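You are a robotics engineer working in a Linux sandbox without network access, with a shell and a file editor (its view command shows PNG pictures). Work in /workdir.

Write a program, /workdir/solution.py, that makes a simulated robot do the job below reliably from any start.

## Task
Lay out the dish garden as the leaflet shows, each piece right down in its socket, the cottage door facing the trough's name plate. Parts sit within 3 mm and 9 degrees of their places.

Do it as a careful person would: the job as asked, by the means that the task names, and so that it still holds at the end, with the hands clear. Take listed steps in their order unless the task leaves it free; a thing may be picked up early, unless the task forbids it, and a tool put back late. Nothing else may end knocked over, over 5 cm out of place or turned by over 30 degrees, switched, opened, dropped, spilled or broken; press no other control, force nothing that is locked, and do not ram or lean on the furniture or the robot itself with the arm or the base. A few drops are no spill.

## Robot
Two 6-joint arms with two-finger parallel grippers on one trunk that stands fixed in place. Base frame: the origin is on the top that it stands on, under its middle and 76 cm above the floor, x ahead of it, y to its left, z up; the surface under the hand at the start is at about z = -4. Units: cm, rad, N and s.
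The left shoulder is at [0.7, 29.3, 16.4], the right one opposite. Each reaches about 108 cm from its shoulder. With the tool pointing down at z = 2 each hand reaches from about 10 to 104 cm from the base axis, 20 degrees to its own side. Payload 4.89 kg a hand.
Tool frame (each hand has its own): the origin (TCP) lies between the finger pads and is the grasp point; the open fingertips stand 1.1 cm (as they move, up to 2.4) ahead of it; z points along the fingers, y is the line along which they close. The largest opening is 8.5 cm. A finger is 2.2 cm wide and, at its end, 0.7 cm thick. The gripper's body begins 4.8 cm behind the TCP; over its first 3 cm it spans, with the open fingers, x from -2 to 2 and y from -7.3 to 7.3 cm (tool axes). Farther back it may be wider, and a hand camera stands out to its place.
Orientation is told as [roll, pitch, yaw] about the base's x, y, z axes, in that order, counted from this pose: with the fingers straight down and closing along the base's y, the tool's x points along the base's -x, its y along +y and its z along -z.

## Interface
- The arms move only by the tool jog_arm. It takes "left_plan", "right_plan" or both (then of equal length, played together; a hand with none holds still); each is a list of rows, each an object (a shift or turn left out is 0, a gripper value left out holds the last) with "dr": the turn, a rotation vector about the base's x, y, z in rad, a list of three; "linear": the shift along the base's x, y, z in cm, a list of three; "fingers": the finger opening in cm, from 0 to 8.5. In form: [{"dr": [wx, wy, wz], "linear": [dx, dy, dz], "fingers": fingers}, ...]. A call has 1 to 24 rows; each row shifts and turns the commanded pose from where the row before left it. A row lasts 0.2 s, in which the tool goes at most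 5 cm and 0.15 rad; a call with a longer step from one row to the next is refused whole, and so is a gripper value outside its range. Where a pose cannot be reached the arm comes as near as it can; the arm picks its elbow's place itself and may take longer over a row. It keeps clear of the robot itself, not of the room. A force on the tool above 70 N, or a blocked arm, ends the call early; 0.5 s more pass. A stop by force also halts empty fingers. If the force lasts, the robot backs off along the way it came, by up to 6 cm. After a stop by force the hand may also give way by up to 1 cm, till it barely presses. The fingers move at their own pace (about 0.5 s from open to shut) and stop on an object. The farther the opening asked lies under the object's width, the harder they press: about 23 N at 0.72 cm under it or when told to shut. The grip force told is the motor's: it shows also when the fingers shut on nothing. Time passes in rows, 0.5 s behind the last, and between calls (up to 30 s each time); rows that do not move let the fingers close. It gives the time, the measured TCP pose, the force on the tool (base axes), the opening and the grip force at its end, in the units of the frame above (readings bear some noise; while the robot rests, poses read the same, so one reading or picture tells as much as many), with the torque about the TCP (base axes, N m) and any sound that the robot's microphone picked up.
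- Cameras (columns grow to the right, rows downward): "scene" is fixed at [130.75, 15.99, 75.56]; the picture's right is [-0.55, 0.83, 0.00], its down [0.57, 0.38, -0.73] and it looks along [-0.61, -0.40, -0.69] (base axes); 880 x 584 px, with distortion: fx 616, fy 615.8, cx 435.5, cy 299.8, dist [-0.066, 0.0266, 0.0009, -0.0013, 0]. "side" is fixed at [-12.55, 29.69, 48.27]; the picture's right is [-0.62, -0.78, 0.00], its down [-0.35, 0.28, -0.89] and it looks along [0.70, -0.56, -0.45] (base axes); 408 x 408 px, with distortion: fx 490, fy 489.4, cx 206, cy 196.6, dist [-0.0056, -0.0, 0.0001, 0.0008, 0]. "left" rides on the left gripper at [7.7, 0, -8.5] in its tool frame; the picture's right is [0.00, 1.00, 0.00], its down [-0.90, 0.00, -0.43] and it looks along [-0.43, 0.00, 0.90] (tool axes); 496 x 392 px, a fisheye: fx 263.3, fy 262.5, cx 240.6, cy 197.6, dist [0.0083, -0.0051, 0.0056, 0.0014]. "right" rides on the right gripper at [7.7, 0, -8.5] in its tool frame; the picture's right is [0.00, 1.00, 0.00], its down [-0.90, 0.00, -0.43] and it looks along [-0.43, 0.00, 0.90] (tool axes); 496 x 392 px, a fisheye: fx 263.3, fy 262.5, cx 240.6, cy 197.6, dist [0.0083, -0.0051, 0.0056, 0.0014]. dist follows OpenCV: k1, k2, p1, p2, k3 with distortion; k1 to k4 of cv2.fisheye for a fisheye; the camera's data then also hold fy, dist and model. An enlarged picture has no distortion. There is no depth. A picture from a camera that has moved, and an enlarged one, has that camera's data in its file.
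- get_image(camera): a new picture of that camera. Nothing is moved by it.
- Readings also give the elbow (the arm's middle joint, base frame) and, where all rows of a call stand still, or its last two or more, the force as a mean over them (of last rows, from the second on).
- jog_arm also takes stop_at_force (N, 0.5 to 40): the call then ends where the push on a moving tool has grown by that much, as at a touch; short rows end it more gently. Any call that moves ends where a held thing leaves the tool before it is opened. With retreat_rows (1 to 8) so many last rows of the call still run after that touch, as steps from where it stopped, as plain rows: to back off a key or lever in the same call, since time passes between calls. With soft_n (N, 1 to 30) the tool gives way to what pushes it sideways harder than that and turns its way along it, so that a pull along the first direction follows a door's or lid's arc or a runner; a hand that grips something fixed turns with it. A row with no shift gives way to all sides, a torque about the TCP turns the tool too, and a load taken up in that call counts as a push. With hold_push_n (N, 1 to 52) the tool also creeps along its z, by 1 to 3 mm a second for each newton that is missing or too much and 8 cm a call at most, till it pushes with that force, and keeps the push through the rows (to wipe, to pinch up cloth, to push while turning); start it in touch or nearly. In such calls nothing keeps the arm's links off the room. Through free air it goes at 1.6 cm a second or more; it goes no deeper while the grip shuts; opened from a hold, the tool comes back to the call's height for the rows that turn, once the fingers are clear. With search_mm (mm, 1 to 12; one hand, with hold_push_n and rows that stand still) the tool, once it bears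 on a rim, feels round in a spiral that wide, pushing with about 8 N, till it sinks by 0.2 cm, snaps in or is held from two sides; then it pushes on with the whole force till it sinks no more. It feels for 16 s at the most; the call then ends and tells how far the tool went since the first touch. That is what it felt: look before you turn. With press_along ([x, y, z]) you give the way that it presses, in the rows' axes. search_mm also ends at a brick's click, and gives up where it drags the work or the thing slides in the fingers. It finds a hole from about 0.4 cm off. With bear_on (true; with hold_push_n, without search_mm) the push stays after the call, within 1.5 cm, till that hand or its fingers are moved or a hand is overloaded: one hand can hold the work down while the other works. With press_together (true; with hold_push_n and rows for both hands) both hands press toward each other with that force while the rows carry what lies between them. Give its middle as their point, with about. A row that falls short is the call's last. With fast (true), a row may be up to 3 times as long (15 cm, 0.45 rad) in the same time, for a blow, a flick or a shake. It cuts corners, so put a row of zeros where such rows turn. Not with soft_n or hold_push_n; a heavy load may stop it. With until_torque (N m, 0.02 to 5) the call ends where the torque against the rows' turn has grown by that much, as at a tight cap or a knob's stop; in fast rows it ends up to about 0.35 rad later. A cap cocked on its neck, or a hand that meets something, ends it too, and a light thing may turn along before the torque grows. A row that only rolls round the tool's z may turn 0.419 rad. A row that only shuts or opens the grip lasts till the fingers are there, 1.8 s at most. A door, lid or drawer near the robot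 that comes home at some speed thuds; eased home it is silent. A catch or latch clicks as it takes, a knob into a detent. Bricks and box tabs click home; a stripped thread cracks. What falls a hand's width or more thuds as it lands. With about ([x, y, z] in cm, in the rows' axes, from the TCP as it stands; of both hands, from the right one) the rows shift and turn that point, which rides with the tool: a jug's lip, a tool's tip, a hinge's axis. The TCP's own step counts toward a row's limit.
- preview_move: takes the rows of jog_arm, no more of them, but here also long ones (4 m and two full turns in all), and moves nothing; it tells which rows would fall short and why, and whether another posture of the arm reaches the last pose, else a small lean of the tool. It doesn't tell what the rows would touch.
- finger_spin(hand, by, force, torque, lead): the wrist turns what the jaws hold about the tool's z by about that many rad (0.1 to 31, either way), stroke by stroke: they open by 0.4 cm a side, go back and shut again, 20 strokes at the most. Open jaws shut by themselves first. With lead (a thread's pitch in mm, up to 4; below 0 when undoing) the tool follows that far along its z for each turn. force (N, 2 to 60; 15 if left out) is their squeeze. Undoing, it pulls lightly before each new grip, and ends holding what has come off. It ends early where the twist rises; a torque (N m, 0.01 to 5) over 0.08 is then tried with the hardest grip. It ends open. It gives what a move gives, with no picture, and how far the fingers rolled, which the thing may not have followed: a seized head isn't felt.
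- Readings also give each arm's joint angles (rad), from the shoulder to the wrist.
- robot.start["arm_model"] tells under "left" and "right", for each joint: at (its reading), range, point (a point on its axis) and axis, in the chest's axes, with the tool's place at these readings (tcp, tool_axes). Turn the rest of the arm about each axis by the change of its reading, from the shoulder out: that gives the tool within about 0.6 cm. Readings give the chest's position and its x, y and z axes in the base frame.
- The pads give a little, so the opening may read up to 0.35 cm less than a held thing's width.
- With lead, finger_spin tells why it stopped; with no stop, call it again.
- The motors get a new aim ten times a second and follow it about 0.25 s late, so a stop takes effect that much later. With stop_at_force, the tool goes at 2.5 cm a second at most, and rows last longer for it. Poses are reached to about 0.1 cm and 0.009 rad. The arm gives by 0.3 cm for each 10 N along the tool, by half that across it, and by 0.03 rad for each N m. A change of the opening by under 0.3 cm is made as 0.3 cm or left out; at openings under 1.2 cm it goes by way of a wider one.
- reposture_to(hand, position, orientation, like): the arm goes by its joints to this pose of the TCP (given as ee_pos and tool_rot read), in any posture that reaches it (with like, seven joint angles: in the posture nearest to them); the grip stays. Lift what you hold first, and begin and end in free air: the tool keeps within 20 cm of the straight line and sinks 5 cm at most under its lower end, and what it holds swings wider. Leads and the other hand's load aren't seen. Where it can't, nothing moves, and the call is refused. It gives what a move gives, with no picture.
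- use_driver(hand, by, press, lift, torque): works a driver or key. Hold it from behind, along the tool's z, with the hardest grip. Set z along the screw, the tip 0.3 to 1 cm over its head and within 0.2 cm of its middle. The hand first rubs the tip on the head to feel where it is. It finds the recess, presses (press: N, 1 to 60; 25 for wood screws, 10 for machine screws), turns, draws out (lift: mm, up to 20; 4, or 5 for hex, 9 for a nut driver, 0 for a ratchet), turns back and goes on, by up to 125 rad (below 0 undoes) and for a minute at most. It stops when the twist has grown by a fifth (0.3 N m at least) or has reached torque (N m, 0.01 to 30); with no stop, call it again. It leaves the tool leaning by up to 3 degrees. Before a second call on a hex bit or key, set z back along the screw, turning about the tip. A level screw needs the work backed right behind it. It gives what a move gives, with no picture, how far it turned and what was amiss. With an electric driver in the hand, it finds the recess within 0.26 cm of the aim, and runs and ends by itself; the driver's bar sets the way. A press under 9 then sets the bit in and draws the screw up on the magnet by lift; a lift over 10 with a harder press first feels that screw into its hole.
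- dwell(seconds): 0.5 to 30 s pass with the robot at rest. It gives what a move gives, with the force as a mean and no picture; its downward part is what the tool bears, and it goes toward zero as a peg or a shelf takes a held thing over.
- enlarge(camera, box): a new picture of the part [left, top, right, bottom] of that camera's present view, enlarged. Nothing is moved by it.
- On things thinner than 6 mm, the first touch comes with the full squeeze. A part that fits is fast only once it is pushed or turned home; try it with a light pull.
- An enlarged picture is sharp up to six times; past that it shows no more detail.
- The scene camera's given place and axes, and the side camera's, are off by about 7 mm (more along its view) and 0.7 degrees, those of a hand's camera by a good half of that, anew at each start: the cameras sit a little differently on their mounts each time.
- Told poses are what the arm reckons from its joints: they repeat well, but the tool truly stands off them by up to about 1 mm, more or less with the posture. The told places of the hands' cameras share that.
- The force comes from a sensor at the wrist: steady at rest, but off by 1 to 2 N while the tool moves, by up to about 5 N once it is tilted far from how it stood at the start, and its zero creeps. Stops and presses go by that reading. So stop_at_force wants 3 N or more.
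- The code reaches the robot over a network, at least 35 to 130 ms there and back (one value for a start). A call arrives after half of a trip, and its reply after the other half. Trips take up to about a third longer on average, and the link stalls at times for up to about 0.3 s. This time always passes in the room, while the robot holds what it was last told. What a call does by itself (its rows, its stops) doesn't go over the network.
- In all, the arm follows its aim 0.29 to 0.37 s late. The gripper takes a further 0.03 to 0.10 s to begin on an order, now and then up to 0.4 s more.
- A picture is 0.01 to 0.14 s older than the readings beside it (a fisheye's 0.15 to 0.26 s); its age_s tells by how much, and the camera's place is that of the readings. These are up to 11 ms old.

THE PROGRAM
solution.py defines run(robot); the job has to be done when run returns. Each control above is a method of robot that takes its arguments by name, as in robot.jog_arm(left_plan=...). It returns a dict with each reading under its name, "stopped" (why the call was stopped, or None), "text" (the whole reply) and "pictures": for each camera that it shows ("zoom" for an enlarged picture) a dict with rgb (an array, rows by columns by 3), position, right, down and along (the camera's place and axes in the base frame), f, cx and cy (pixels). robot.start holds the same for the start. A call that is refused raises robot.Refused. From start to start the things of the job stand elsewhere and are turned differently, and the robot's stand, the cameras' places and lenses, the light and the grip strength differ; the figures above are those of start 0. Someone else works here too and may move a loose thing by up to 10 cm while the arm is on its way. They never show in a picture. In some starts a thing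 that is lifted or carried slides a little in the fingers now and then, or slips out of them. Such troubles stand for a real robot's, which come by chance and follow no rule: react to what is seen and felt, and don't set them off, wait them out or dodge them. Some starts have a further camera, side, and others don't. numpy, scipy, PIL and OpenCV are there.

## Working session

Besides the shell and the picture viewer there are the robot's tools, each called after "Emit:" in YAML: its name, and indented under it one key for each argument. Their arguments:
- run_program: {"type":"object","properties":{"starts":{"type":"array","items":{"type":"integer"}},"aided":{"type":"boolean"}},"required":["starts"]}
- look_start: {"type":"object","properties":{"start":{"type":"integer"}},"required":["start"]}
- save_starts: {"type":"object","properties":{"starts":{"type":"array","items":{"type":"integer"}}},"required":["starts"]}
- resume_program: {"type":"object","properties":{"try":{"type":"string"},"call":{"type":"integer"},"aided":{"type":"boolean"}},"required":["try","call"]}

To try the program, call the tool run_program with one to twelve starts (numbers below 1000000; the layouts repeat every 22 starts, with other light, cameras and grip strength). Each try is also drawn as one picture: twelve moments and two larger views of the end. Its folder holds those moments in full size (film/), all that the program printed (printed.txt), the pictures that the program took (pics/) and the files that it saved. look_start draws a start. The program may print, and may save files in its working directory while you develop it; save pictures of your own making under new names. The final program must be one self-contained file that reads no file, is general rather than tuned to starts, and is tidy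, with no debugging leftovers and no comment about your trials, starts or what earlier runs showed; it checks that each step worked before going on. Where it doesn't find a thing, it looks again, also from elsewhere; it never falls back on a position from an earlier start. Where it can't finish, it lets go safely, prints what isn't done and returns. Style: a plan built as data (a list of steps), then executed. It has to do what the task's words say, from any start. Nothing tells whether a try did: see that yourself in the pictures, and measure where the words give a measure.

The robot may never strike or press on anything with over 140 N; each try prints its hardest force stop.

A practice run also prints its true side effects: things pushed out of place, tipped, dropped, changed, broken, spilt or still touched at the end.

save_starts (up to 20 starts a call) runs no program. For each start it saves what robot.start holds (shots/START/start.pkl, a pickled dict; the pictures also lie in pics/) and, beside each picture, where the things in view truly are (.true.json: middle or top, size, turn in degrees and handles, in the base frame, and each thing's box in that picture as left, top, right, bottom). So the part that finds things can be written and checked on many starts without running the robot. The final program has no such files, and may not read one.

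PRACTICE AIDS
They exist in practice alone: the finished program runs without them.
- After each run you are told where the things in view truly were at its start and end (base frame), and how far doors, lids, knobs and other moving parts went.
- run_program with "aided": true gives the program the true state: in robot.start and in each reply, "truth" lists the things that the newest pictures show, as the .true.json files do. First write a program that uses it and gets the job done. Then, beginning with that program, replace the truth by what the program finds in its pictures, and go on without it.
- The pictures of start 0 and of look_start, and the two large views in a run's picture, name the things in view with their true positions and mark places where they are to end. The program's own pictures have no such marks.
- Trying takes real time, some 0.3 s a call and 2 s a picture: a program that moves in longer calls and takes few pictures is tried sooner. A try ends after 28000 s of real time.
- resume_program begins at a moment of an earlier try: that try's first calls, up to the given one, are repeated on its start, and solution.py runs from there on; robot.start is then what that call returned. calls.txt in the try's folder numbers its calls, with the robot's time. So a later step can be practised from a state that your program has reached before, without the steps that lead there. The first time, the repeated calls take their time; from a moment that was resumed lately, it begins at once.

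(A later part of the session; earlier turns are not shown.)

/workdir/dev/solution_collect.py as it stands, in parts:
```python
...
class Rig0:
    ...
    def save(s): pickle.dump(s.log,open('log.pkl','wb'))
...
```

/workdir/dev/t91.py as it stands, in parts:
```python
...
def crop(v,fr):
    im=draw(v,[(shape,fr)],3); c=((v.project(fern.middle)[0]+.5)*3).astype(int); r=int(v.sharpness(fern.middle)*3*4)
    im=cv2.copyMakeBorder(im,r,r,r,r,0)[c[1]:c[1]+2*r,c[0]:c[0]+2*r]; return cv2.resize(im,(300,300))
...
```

View /tmp/end502.png

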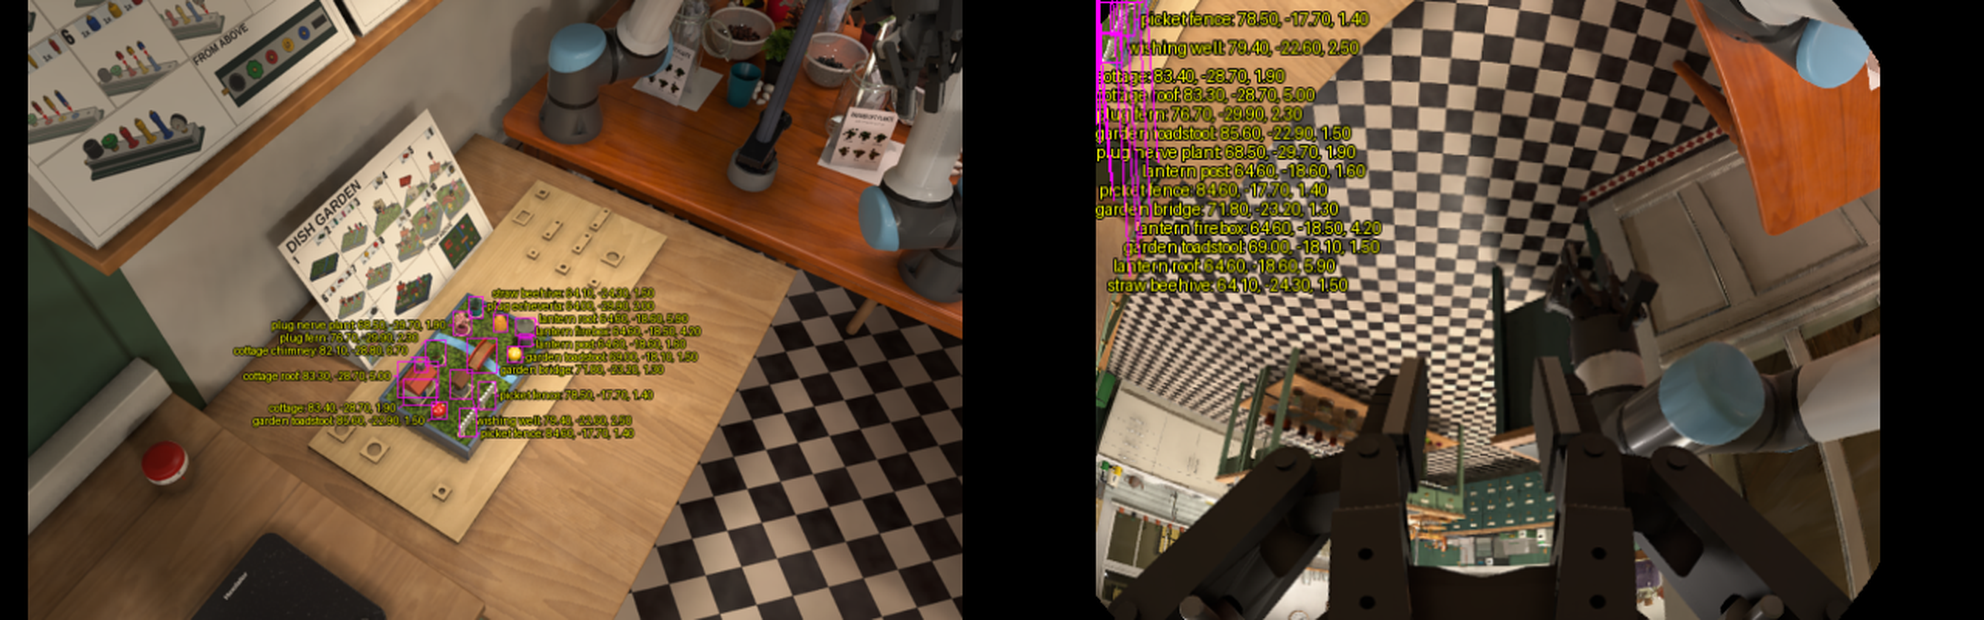

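```bash
cd /workdir; python - <<'EOF'
from PIL import Image
import numpy as np
def boxes(a):
    m=(a[...,0]>190)&(a[...,1]>190)&(a[...,2]<60)
    return m
for s in range(500,512):
    im=Image.open(f'runs/039_start{s}/film.png').convert('RGB')
    a=np.array(im).astype(int)
    parts=[]
    for x0,x1 in ((0,640),(640,1280)):
        m=boxes(a[600:,x0:x1])
        ys,xs=np.nonzero(m)
        if len(xs)<200: continue
        l,r=np.percentile(xs,[0.3,99.7]); t,b=np.percentile(ys,[0.3,99.7])
        c=im.crop((max(x0,x0+int(l)-14),max(600,600+int(t)-8),min(x1,x0+int(r)+14),min(1000,600+int(b)+8)))
        k=3.6 if x0==0 else 2.2
        parts.append(c.resize((int(c.width*k),int(c.height*k)),Image.BICUBIC))
    W=sum(p.width for p in parts); H=max(p.height for p in parts)
    o=Image.new('RGB',(W,H)); x=0
    for p in parts: o.paste(p,(x,0)); x+=p.width
    o.save(f'/tmp/lab{s}.png'); print(s,o.size)
EOF
```

```text
500 (424, 374)
501 (495, 455)
502 (431, 424)
503 (435, 693)
504 (440, 453)
505 (424, 629)
506 (503, 468)
507 (431, 398)
508 (506, 481)
509 (431, 688)
510 (429, 398)
511 (433, 686)
```

View /tmp/lab500.png

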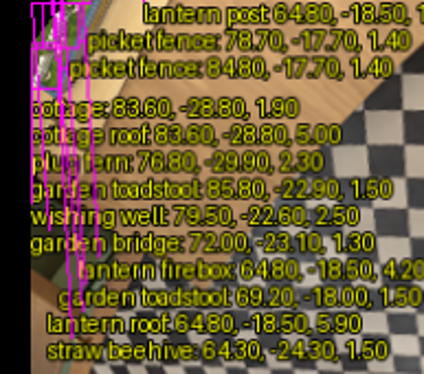

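View /tmp/lab501.png

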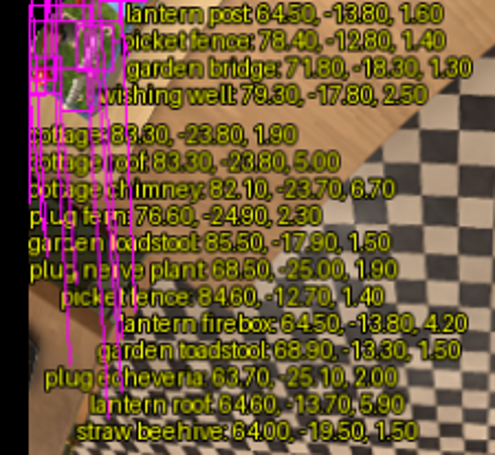

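View /tmp/lab502.png

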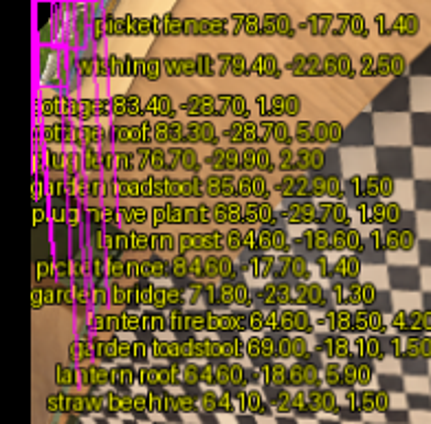

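View /tmp/lab503.png

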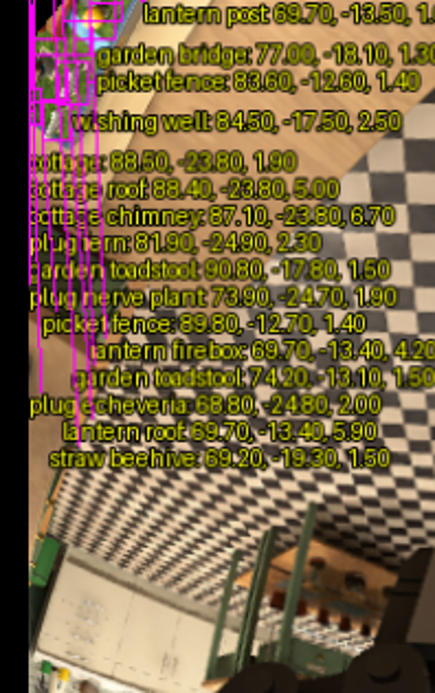

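```bash
cd /workdir; python - <<'EOF'
from PIL import Image, ImageDraw
import numpy as np
def sheet(starts,name):
    o=Image.new('RGB',(1900,520*len(starts)))
    for i,s in enumerate(starts):
        im=Image.open(f'runs/039_start{s}/film.png').convert('RGB')
        a=np.array(im).astype(int)[600:,:640]
        m=(a[...,0]>200)&(a[...,1]<60)&(a[...,2]>200)
        ys,xs=np.nonzero(m); cx,cy=int(np.median(xs)),int(np.median(ys))+600
        o.paste(im.crop((cx-175,cy-65,cx+185,cy+70)).resize((1368,513),Image.BICUBIC),(0,520*i))
        o.paste(im.crop((700,600,930,825)).resize((529,517),Image.BICUBIC),(1370,520*i))
        ImageDraw.Draw(o).text((4,520*i+4),str(s),fill=(255,255,255))
    o.save(name)
sheet([500,502],'/tmp/sa.png'); sheet([504,505],'/tmp/sb.png'); sheet([506,508],'/tmp/sc.png'); sheet([509,510],'/tmp/sd.png'); sheet([511],'/tmp/se.png')
EOF
```

```text
(no output)
```

View /tmp/sa.png

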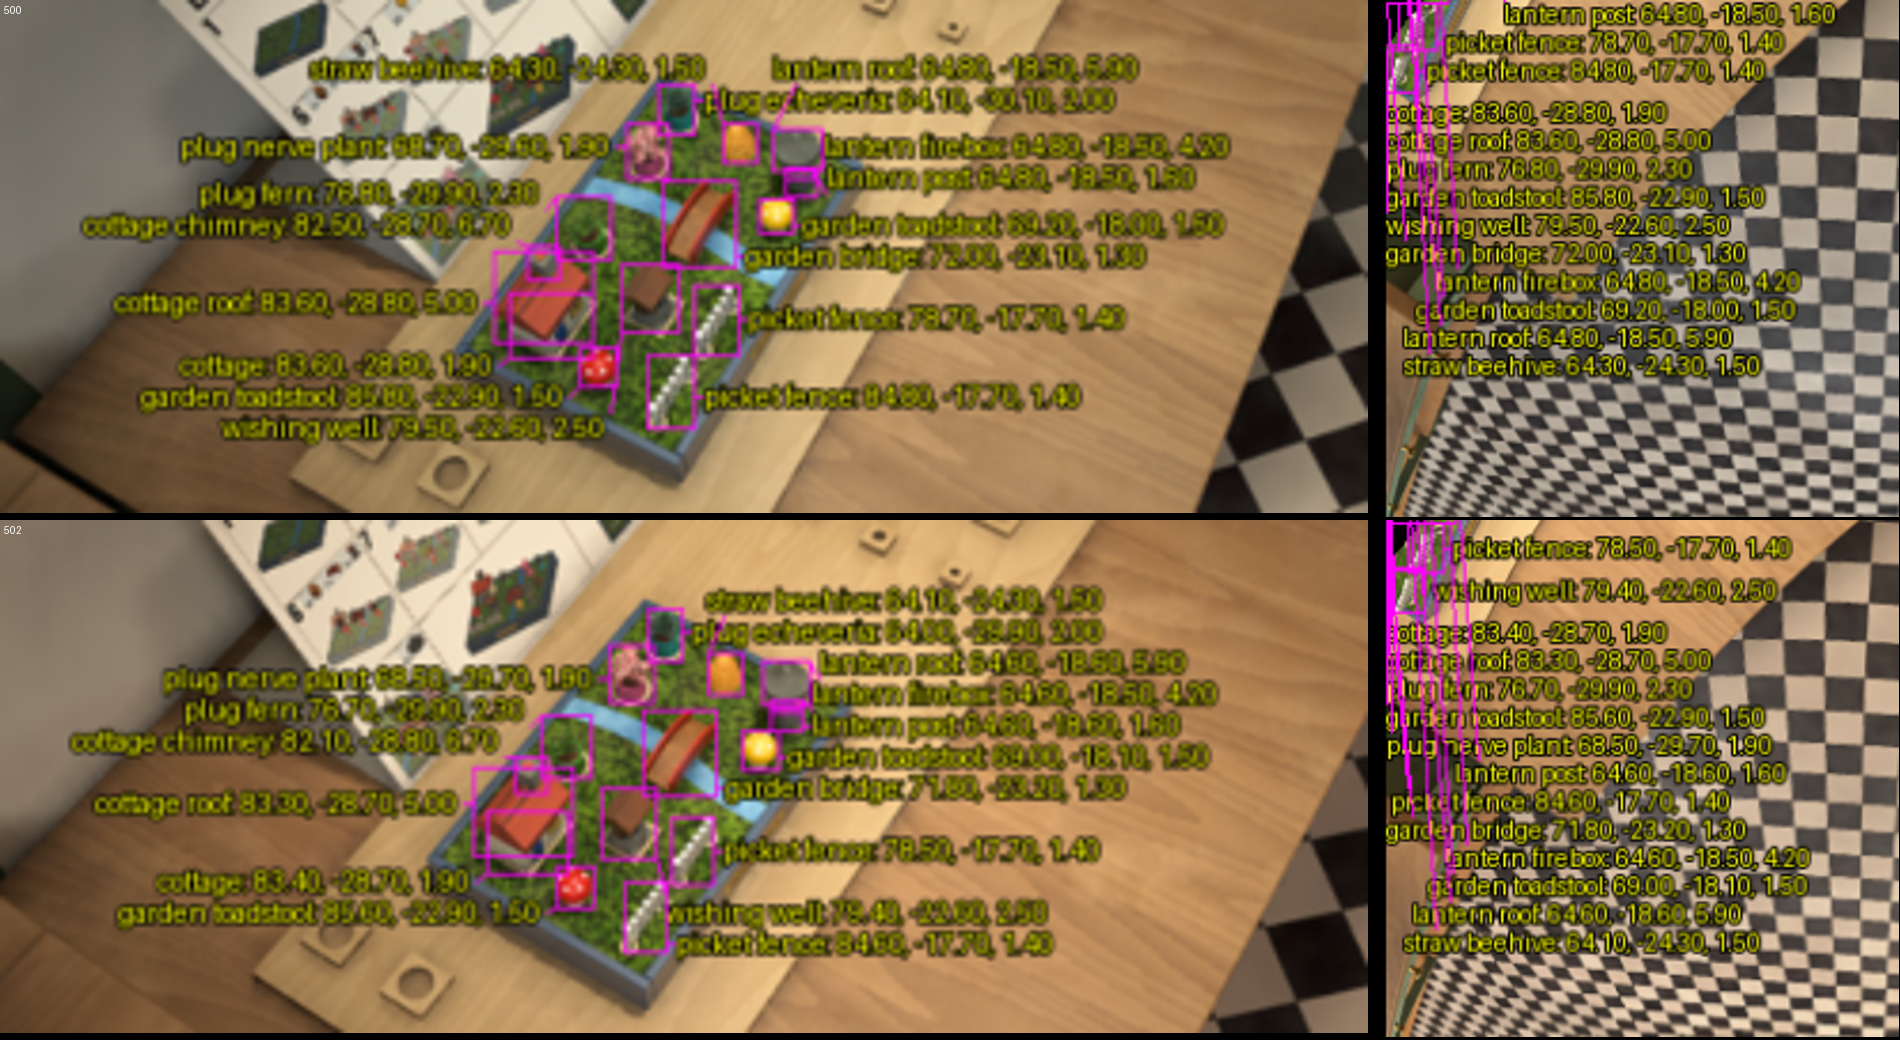

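View /tmp/sb.png

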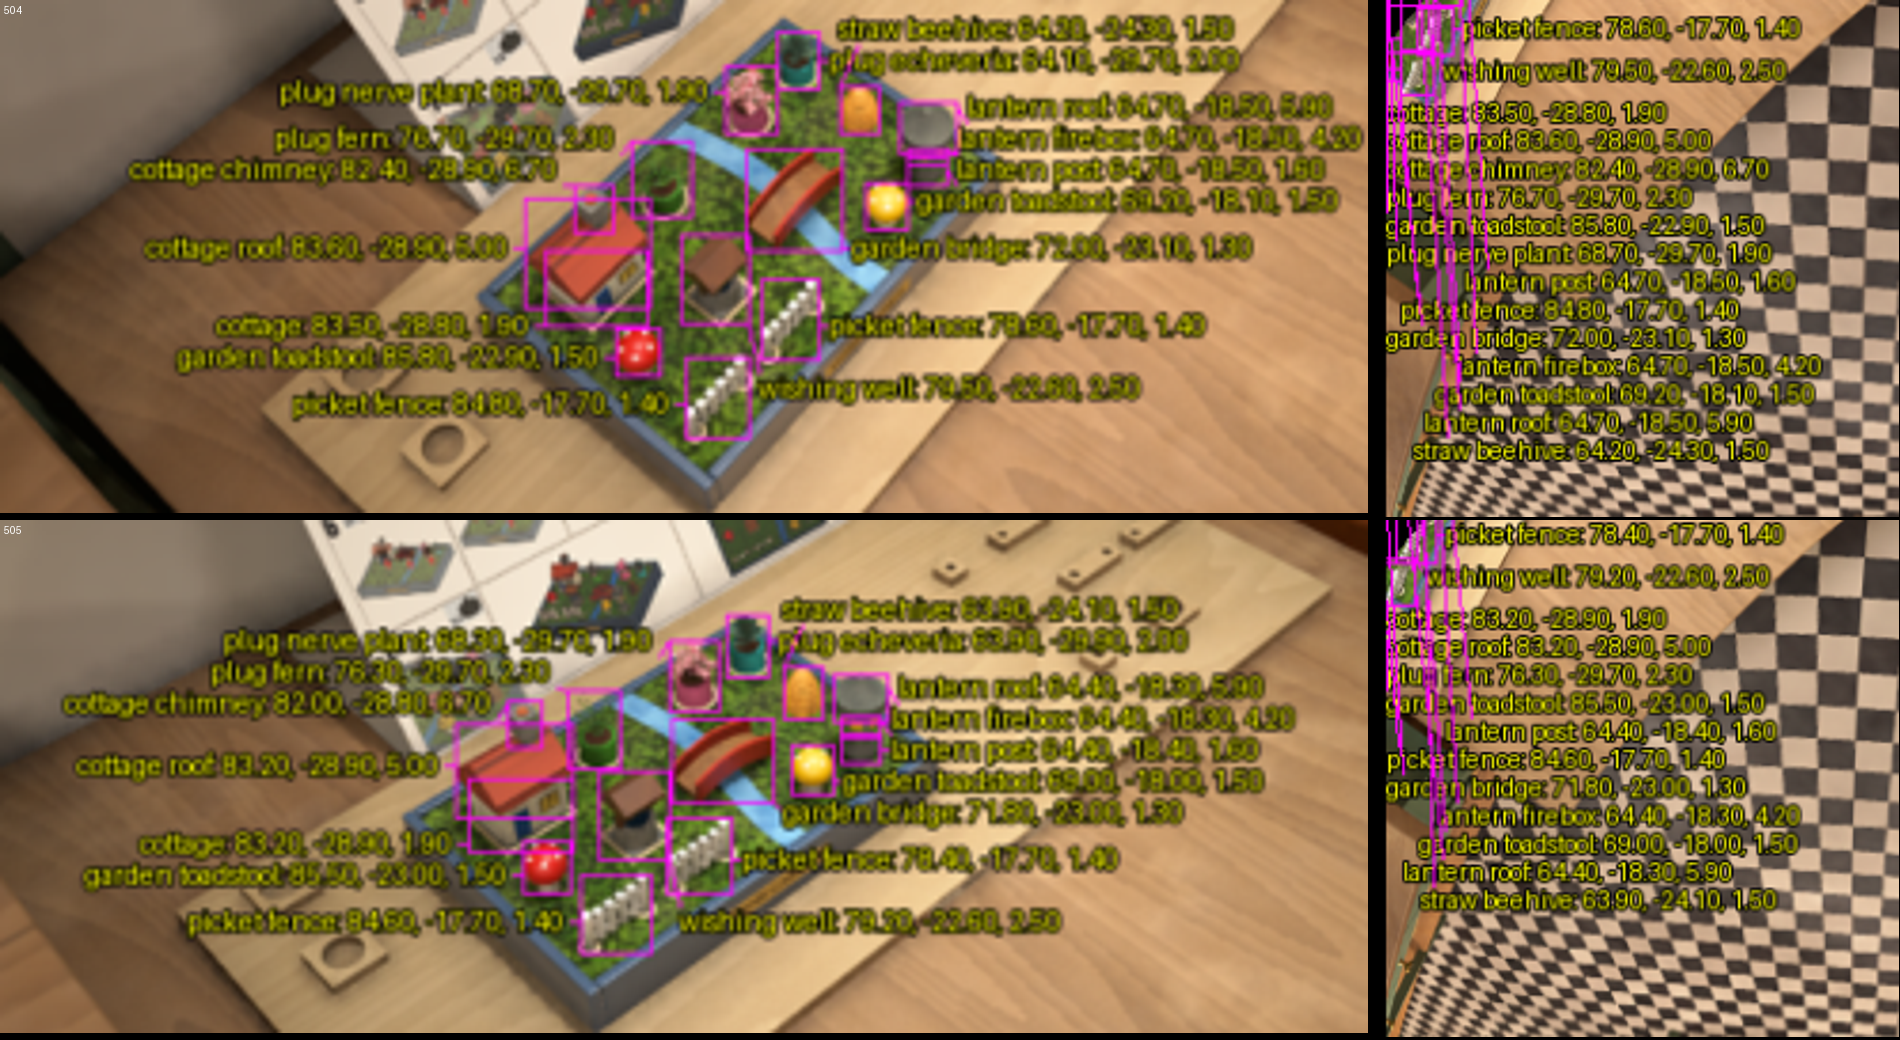

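View /tmp/sc.png

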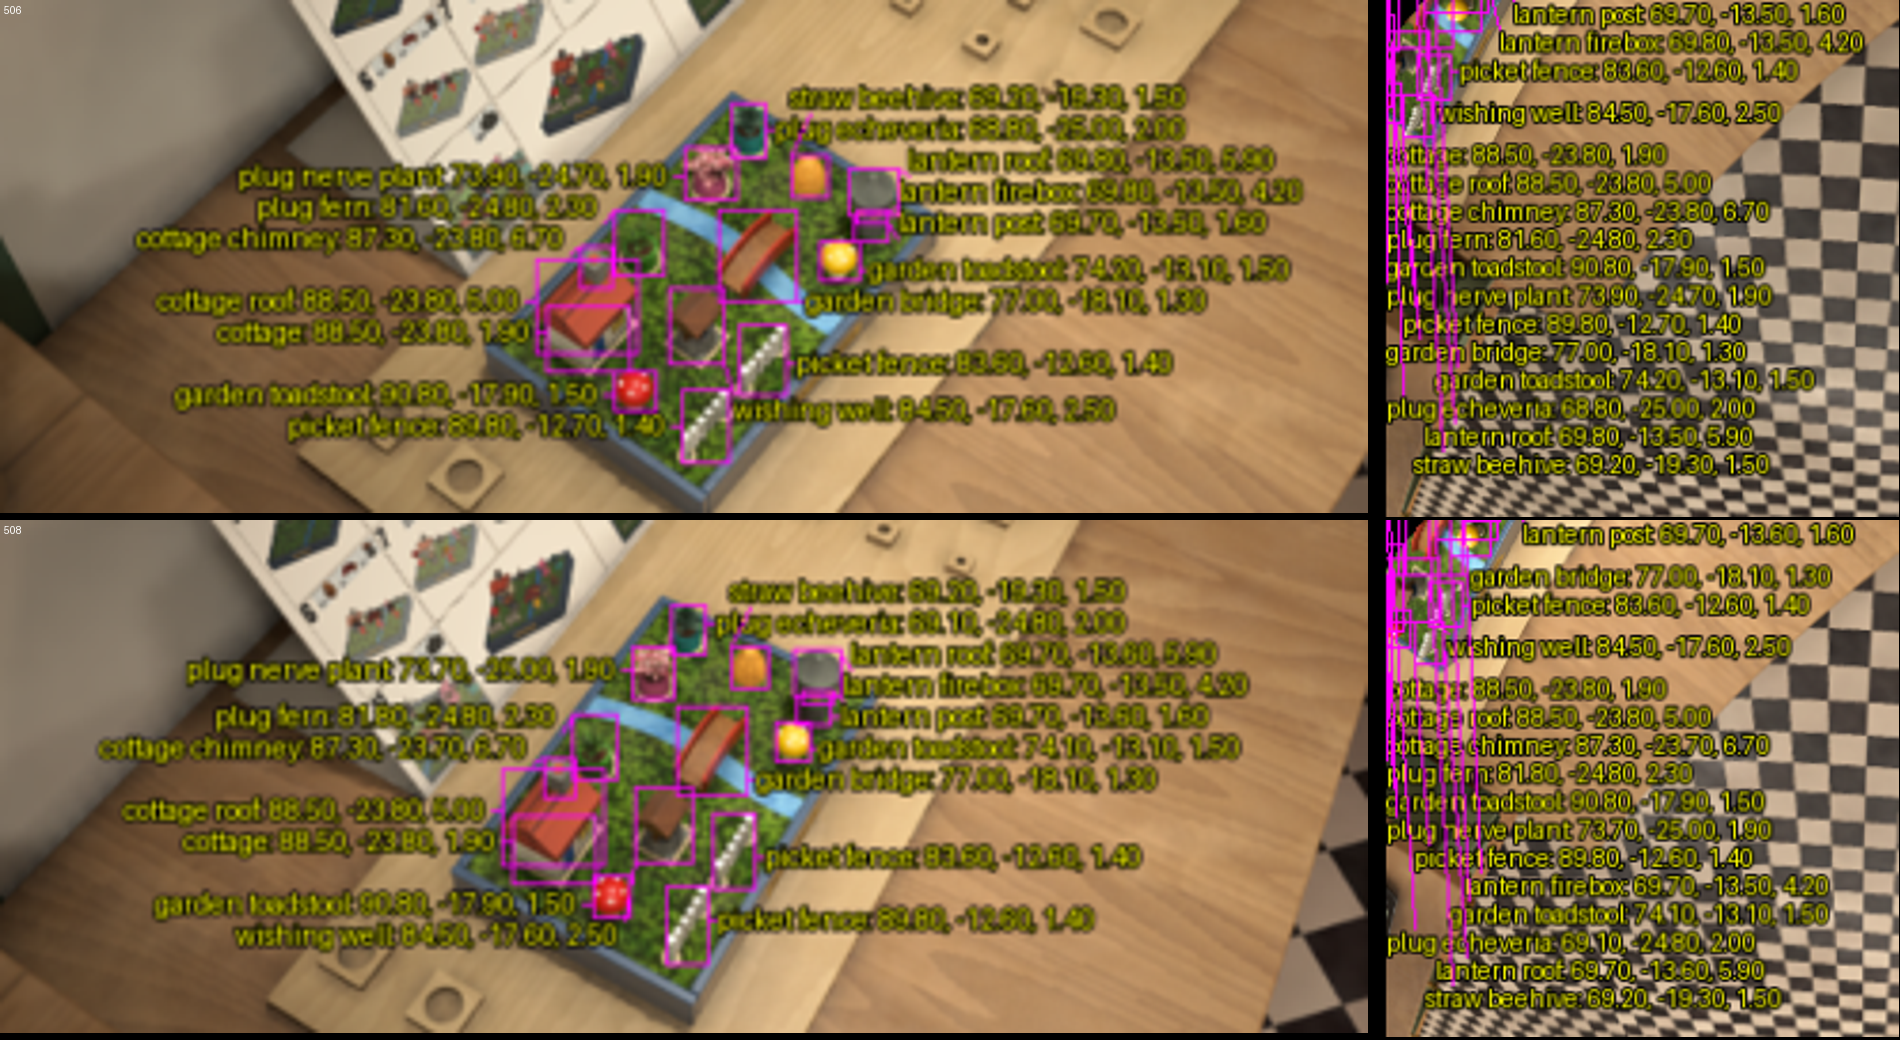

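View /tmp/sd.png

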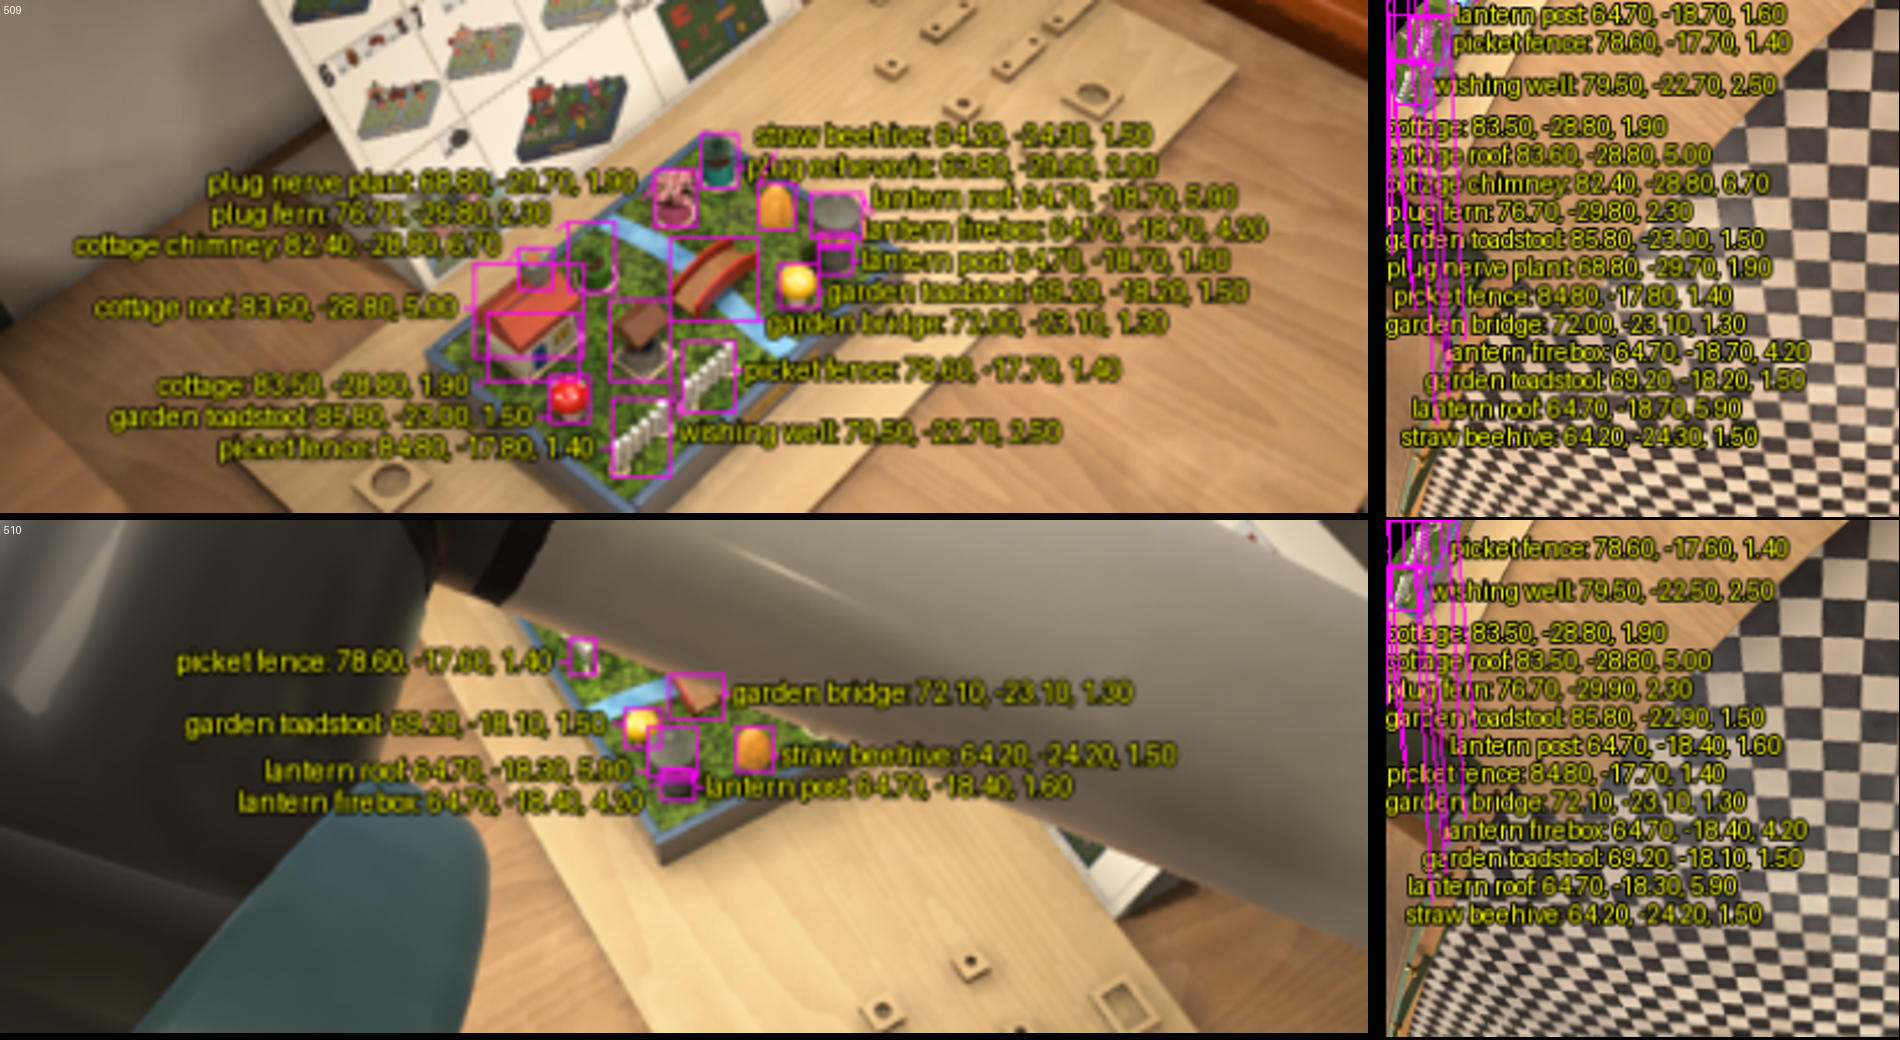

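View /tmp/se.png

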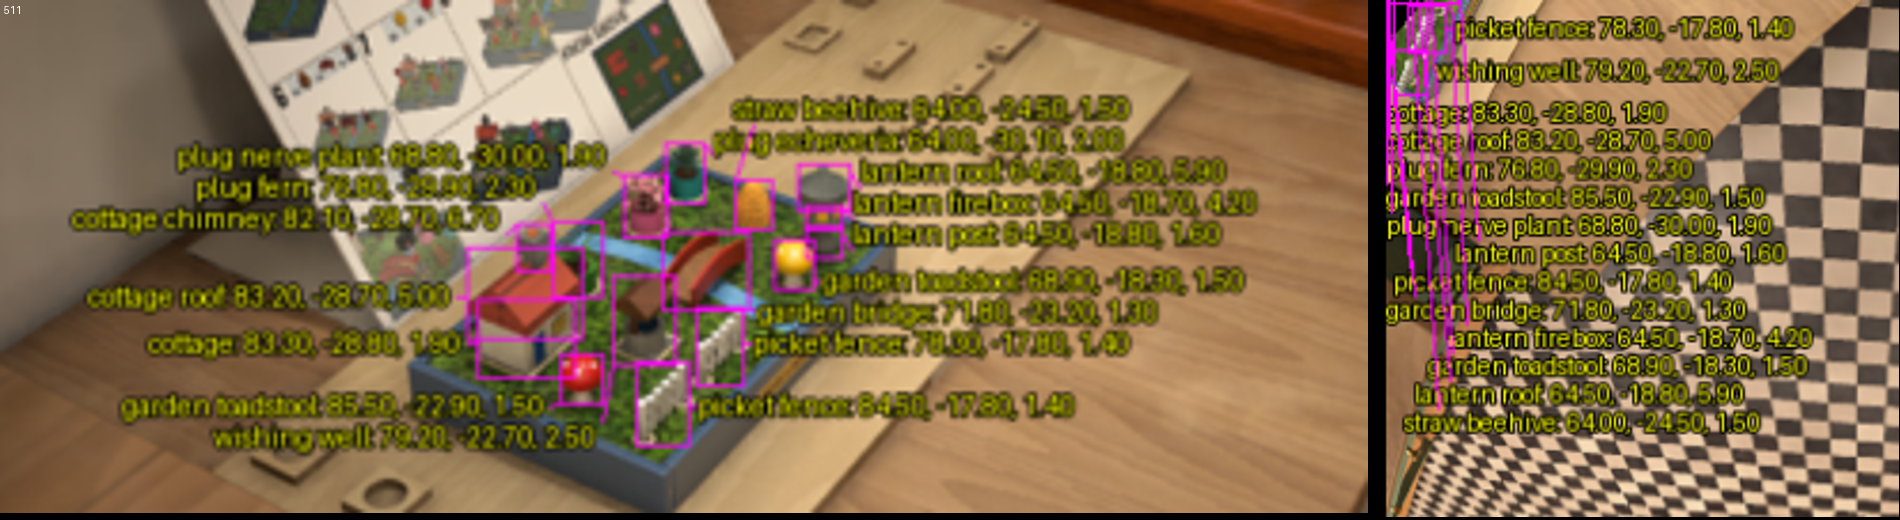

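```bash
cd /workdir; cat > /tmp/meas.py <<'EOF'
import numpy as np
N=['cottage','roof','chimney','fern','red','fenceB','well','nerve','post','fenceA','bridge','firebox','yellow','echeveria','lroof','beehive']
NOM=np.array([(8.7,-4.5,1.9),(8.7,-4.5,5.0),(7.5,-4.5,6.7),(2,-5.5,2.3),(11,1.4,1.5),(10,6.6,1.4),(4.7,1.7,2.5),(-6,-5.5,1.9),(-10.1,5.8,1.6),(3.8,6.6,1.4),(-2.8,1.2,1.3),(-10.1,5.8,4.2),(-5.6,6.2,1.5),(-10.8,-5.6,2.0),(-10.1,5.8,5.9),(-10.6,0,1.5)])
D={
500:"83.6 -28.8 1.9 83.6 -28.8 5.0 82.5 -28.7 6.7 76.8 -29.9 2.3 85.8 -22.9 1.5 84.8 -17.7 1.4 79.5 -22.6 2.5 68.7 -29.6 1.9 64.8 -18.5 1.6 78.7 -17.7 1.4 72.0 -23.1 1.3 64.8 -18.5 4.2 69.2 -18.0 1.5 64.1 -30.1 2.0 64.8 -18.5 5.9 64.3 -24.3 1.5",
501:"83.3 -23.8 1.9 83.3 -23.8 5.0 82.1 -23.7 6.7 76.6 -24.9 2.3 85.5 -17.9 1.5 84.6 -12.7 1.4 79.3 -17.8 2.5 68.5 -25.0 1.9 64.5 -13.8 1.6 78.4 -12.8 1.4 71.8 -18.3 1.3 64.5 -13.8 4.2 68.9 -13.3 1.5 63.7 -25.1 2.0 64.6 -13.7 5.9 64.0 -19.5 1.5",
502:"83.4 -28.7 1.9 83.3 -28.7 5.0 82.1 -28.8 6.7 76.7 -29.9 2.3 85.6 -22.9 1.5 84.6 -17.7 1.4 79.4 -22.6 2.5 68.5 -29.7 1.9 64.6 -18.6 1.6 78.5 -17.7 1.4 71.8 -23.2 1.3 64.6 -18.5 4.2 69.0 -18.1 1.5 64.0 -29.9 2.0 64.6 -18.6 5.9 64.1 -24.3 1.5",
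503:"88.5 -23.8 1.9 88.4 -23.8 5.0 87.1 -23.8 6.7 81.9 -24.9 2.3 90.8 -17.8 1.5 89.8 -12.7 1.4 84.5 -17.5 2.5 73.9 -24.7 1.9 69.7 -13.5 1.6 83.6 -12.6 1.4 77.0 -18.1 1.3 69.7 -13.4 4.2 74.2 -13.1 1.5 68.8 -24.8 2.0 69.7 -13.4 5.9 69.2 -19.3 1.5",
504:"83.5 -28.8 1.9 83.6 -28.9 5.0 82.4 -28.9 6.7 76.7 -29.7 2.3 85.8 -22.9 1.5 84.8 -17.7 1.4 79.5 -22.6 2.5 68.7 -29.7 1.9 64.7 -18.5 1.6 78.6 -17.7 1.4 72.0 -23.1 1.3 64.7 -18.5 4.2 69.2 -18.1 1.5 64.1 -29.7 2.0 64.7 -18.5 5.9 64.2 -24.3 1.5",
505:"83.2 -28.9 1.9 83.2 -28.9 5.0 82.0 -28.8 6.7 76.3 -29.7 2.3 85.5 -23.0 1.5 84.6 -17.7 1.4 79.2 -22.6 2.5 68.3 -29.7 1.9 64.4 -18.4 1.6 78.4 -17.7 1.4 71.8 -23.0 1.3 64.4 -18.3 4.2 69.0 -18.0 1.5 63.9 -29.9 2.0 64.4 -18.3 5.9 63.9 -24.1 1.5",
506:"88.5 -23.8 1.9 88.5 -23.8 5.0 87.3 -23.8 6.7 81.6 -24.8 2.3 90.8 -17.9 1.5 89.8 -12.7 1.4 84.5 -17.6 2.5 73.9 -24.7 1.9 69.7 -13.5 1.6 83.6 -12.6 1.4 77.0 -18.1 1.3 69.8 -13.5 4.2 74.2 -13.1 1.5 68.8 -25.0 2.0 69.8 -13.5 5.9 69.2 -19.3 1.5",
508:"88.5 -23.8 1.9 88.5 -23.8 5.0 87.3 -23.7 6.7 81.8 -24.8 2.3 90.8 -17.9 1.5 89.8 -12.6 1.4 84.5 -17.6 2.5 73.7 -25.0 1.9 69.7 -13.6 1.6 83.6 -12.6 1.4 77.0 -18.1 1.3 69.7 -13.5 4.2 74.1 -13.1 1.5 69.1 -24.8 2.0 69.7 -13.6 5.9 69.2 -19.3 1.5",
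509:"83.5 -28.8 1.9 83.6 -28.8 5.0 82.4 -28.8 6.7 76.7 -29.8 2.3 85.8 -23.0 1.5 84.8 -17.8 1.4 79.5 -22.7 2.5 68.8 -29.7 1.9 64.7 -18.7 1.6 78.6 -17.7 1.4 72.0 -23.1 1.3 64.7 -18.7 4.2 69.2 -18.2 1.5 63.8 -29.9 2.0 64.7 -18.7 5.9 64.2 -24.3 1.5",
510:"83.5 -28.8 1.9 83.5 -28.8 5.0 nan nan nan 76.7 -29.9 2.3 85.8 -22.9 1.5 84.8 -17.7 1.4 79.5 -22.5 2.5 nan nan nan 64.7 -18.4 1.6 78.6 -17.6 1.4 72.1 -23.1 1.3 64.7 -18.4 4.2 69.2 -18.1 1.5 nan nan nan 64.7 -18.3 5.9 64.2 -24.2 1.5",
511:"83.3 -28.8 1.9 83.2 -28.7 5.0 82.1 -28.7 6.7 76.8 -29.9 2.3 85.5 -22.9 1.5 84.5 -17.8 1.4 79.2 -22.7 2.5 68.8 -30.0 1.9 64.5 -18.8 1.6 78.3 -17.8 1.4 71.8 -23.2 1.3 64.5 -18.7 4.2 68.9 -18.3 1.5 64.0 -30.1 2.0 64.5 -18.8 5.9 64.0 -24.5 1.5"}
plants=[3,7,13]
for s,l in D.items():
    P=np.array(list(map(float,l.split()))).reshape(16,3)
    g=[i for i in range(16) if i not in plants and np.isfinite(P[i,0])]
    A,B=NOM[g,:2],P[g,:2]; a,b=A-A.mean(0),B-B.mean(0)
    th=np.arctan2((a[:,0]*b[:,1]-a[:,1]*b[:,0]).sum(),(a*b).sum()); R=np.array([[np.cos(th),-np.sin(th)],[np.sin(th),np.cos(th)]]); t=B.mean(0)-R@A.mean(0)
    d=np.linalg.norm(P[:,:2]-NOM[:,:2]@R.T-t,axis=1); dr=t-[79.8,-19.275]; dr-=np.round(dr/5)*5
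    print(s,'trough',dr.round(2),f'{np.degrees(th):.1f}deg','rigid max %.2f'%d[g].max(),'plants',d[plants].round(2),'dz',np.nanmax(abs(P[:,2]-NOM[:,2])).round(2))
EOF
python /tmp/meas.py
python - <<'EOF'
from PIL import Image, ImageDraw
import glob, json, numpy as np
o=Image.new('RGB',(1800,1200))
for r,s in enumerate((501,503,510)):
    fs=sorted(glob.glob(f'/workdir/runs/039_start{s}/pics/*_zoom.png'),key=lambda f:int(f.split('/')[-1].split('_')[0]))[-3:]
    for c,f in enumerate(fs):
        a=Image.open(f).convert('RGB'); a=a.resize((int(a.width*400/a.height),400)); a.thumbnail((600,400))
        ImageDraw.Draw(a).text((3,3),f'{s} '+f.split('/')[-1],fill=(255,255,0)); o.paste(a,(600*c,400*r))
o.save('/tmp/last3.png')
EOF
```

```text
500 trough [ 0.07 -0.01] 0.1deg rigid max 0.14 plants [0.14 0.26 0.2 ] dz 0.0
501 trough [-0.19 -0.15] 0.6deg rigid max 0.16 plants [0.07 0.17 0.18] dz 0.0
502 trough [-0.14 -0.03] 0.2deg rigid max 0.11 plants [0.1  0.22 0.13] dz 0.0
503 trough [-0.03  0.01] -0.1deg rigid max 0.17 plants [0.19 0.15 0.17] dz 0.0
504 trough [ 0.01 -0.04] -0.0deg rigid max 0.12 plants [0.16 0.16 0.23] dz 0.0
505 trough [-0.29  0.03] -0.6deg rigid max 0.09 plants [0.17 0.15 0.3 ] dz 0.0
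506 trough [ 0.01 -0.02] -0.0deg rigid max 0.09 plants [0.21 0.13 0.24] dz 0.0
508 trough [ 0.   -0.02] 0.2deg rigid max 0.08 plants [0.03 0.22 0.16] dz 0.0
509 trough [ 0.03 -0.1 ] 0.3deg rigid max 0.13 plants [0.17 0.22 0.29] dz 0.0
510 trough [-0.    0.03] -0.2deg rigid max 0.12 plants [0.17  nan  nan] dz 0.0
511 trough [-0.22 -0.14] 0.6deg rigid max 0.17 plants [0.16 0.16 0.16] dz 0.0
```

View /tmp/last3.png

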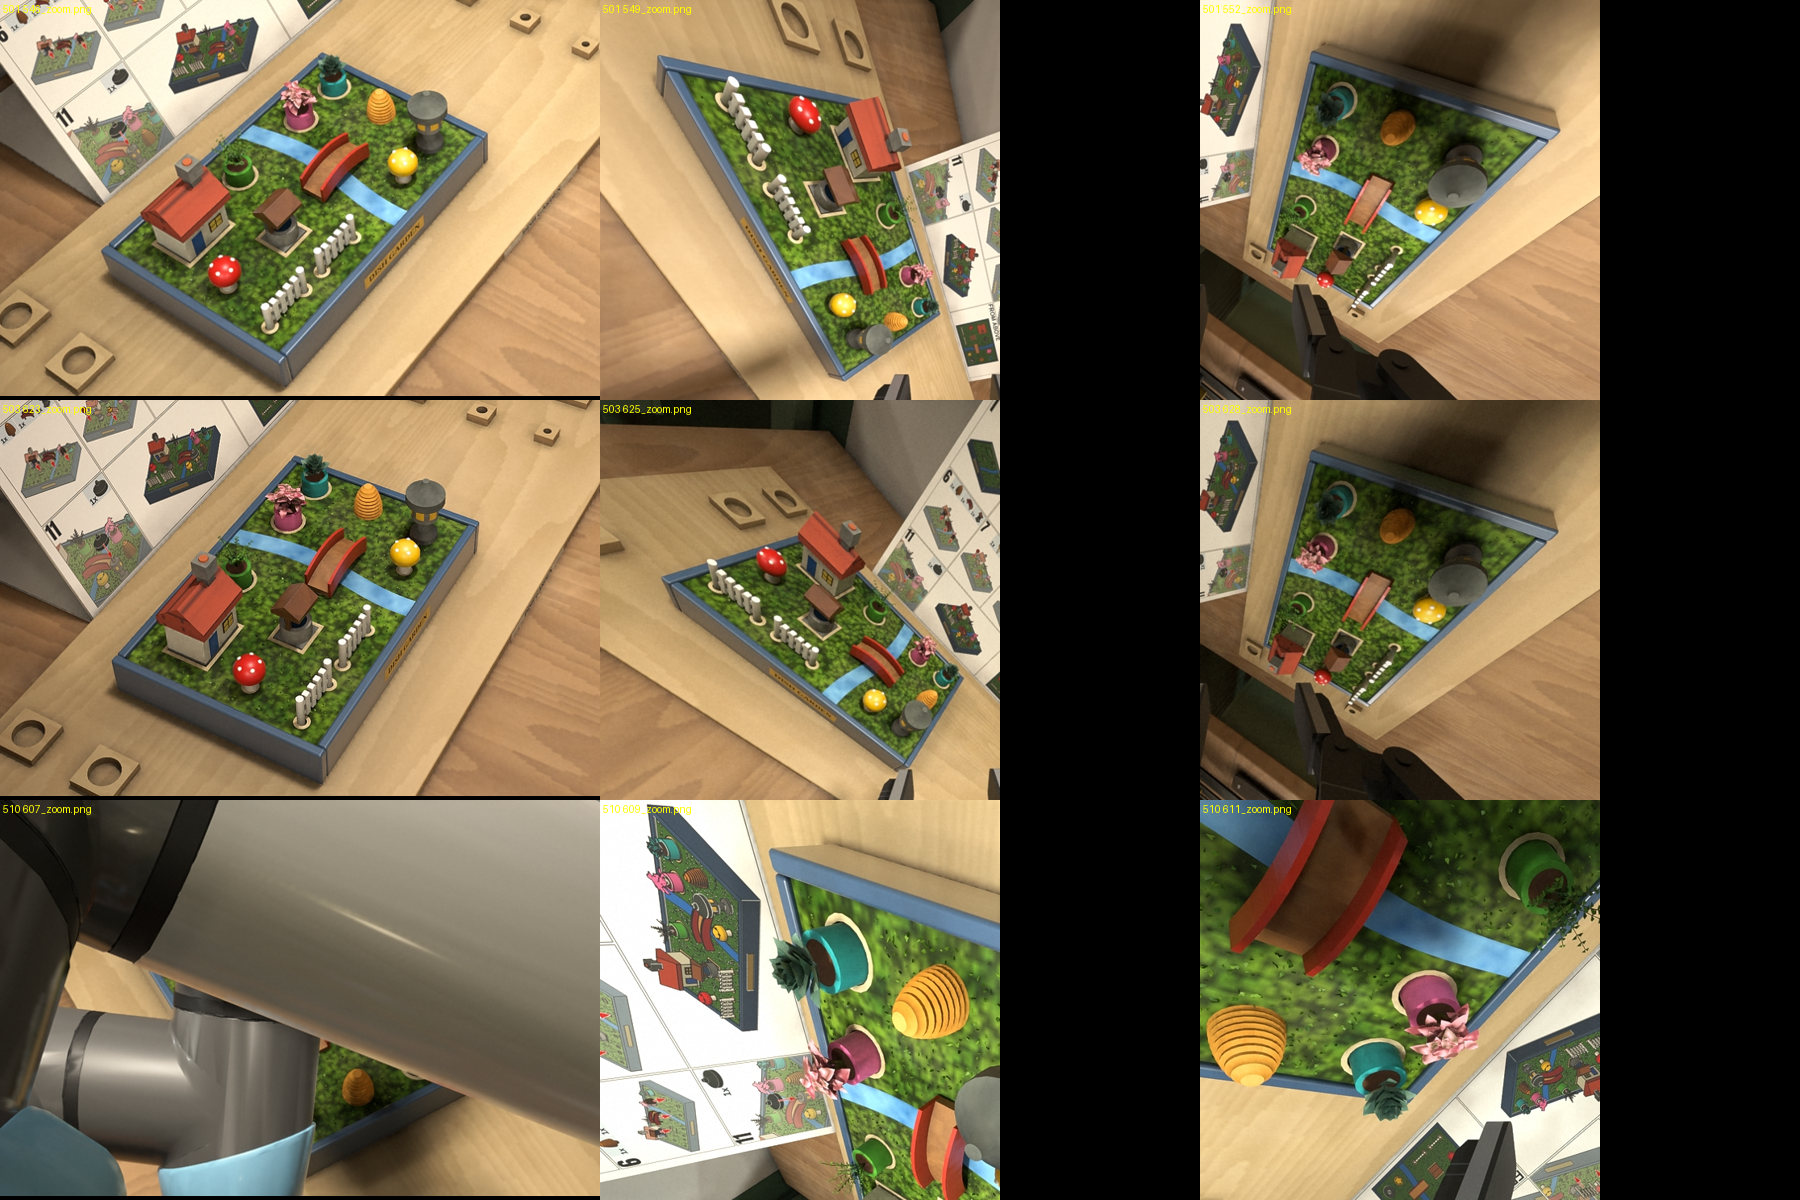

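```bash
cd /workdir; python - <<'EOF'
from PIL import Image, ImageDraw
import glob
fs=sorted(glob.glob('/workdir/runs/039_start510/pics/*_zoom.png'),key=lambda f:int(f.split('/')[-1].split('_')[0]))[-11:-3]
o=Image.new('RGB',(1800,900))
for i,f in enumerate(fs):
    a=Image.open(f).convert('RGB'); a.thumbnail((450,450)); ImageDraw.Draw(a).text((3,3),f.split('/')[-1],fill=(255,255,0)); o.paste(a,(450*(i%4),450*(i//4)))
o.save('/tmp/l510.png')
EOF
python -m py_compile solution.py && echo compiles; cmp solution.py runs/039_start511/solution.py && echo "identical to the tried program"; grep -nE "\bopen\(|pickle|truth|DBG|np\.load|imread|imwrite|\.save\(" solution.py; grep -nE "^(import|from) " solution.py; tail -45 solution.py
```

```text
compiles
identical to the tried program
5:from collections import namedtuple
6:from contextlib import suppress
7:from copy import copy
8:from dataclasses import dataclass, field, replace
9:from functools import cached_property, lru_cache
10:from itertools import islice
12:import cv2
13:import numpy as np
14:from scipy.optimize import least_squares
15:from scipy.spatial import ConvexHull
16:from scipy.spatial.transform import Rotation
                return
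            self.handle(piece, self.place_of(piece))
        piece.stubborn = not piece.seated

    def inspect(self):
        """Looks the whole garden over, and checks closely each piece that doesn't seem to sit as it was left."""
        if self.inspected:
            return
        self.rest()
        views = self.watch_trough()
        for sight in ((100, 50), (180, 55)):
            views += self.look_from(self.space.trough[:3, 3] + 2 * Z, 16, sight, 32)
        views = [registered(view, RINGS, self.space.trough, in_the_way(self.pieces)) for view in views]
        for piece in [piece for piece in self.pieces if piece.seated]:
            shape, shown = piece.kind.shape, self.unhidden(views, piece)
            fit = refine(shape, piece.frame, shown, near(piece.frame, 0.15, 0.05, about=shape.middle), (0.3, 0.15))
            covered = any(other.seated and self.support_of(other) is piece for other in self.pieces)
            if not covered and (quality(shape, fit, shown) < 0.6 or not self.sits_right(piece, fit.frame)):
                self.check(piece, from_above=False)
        self.inspected = True


# ---------------------------------------------------------------- the job

def make_plan(pieces):
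    """The steps of the job, each a method of the gardener with its arguments."""
    seating = [(Gardener.seat, piece) for piece in pieces]
    return [(Gardener.find_the_pieces,), *[(Gardener.bring_near, piece) for piece in pieces], *seating,
            *[(Gardener.inspect,), *seating] * 2, (Gardener.rest,)]


def run(robot):
    gardener = Gardener(robot)
    try:
        gardener.find_the_trough()
    except TROUBLES as trouble:
        print(f"Not done: nothing is laid out, because {trouble}")
        return
    for action, *arguments in make_plan(gardener.pieces):
        try:
            action(gardener, *arguments)
        except TROUBLES as trouble:
            print(f"{action.__name__.replace('_', ' ')}: {trouble}")
    left = [piece.kind.name for piece in gardener.pieces if not piece.seated]
    print("Not done: " + ", ".join(left) if left else "Every piece was seen to sit in its place.")
```

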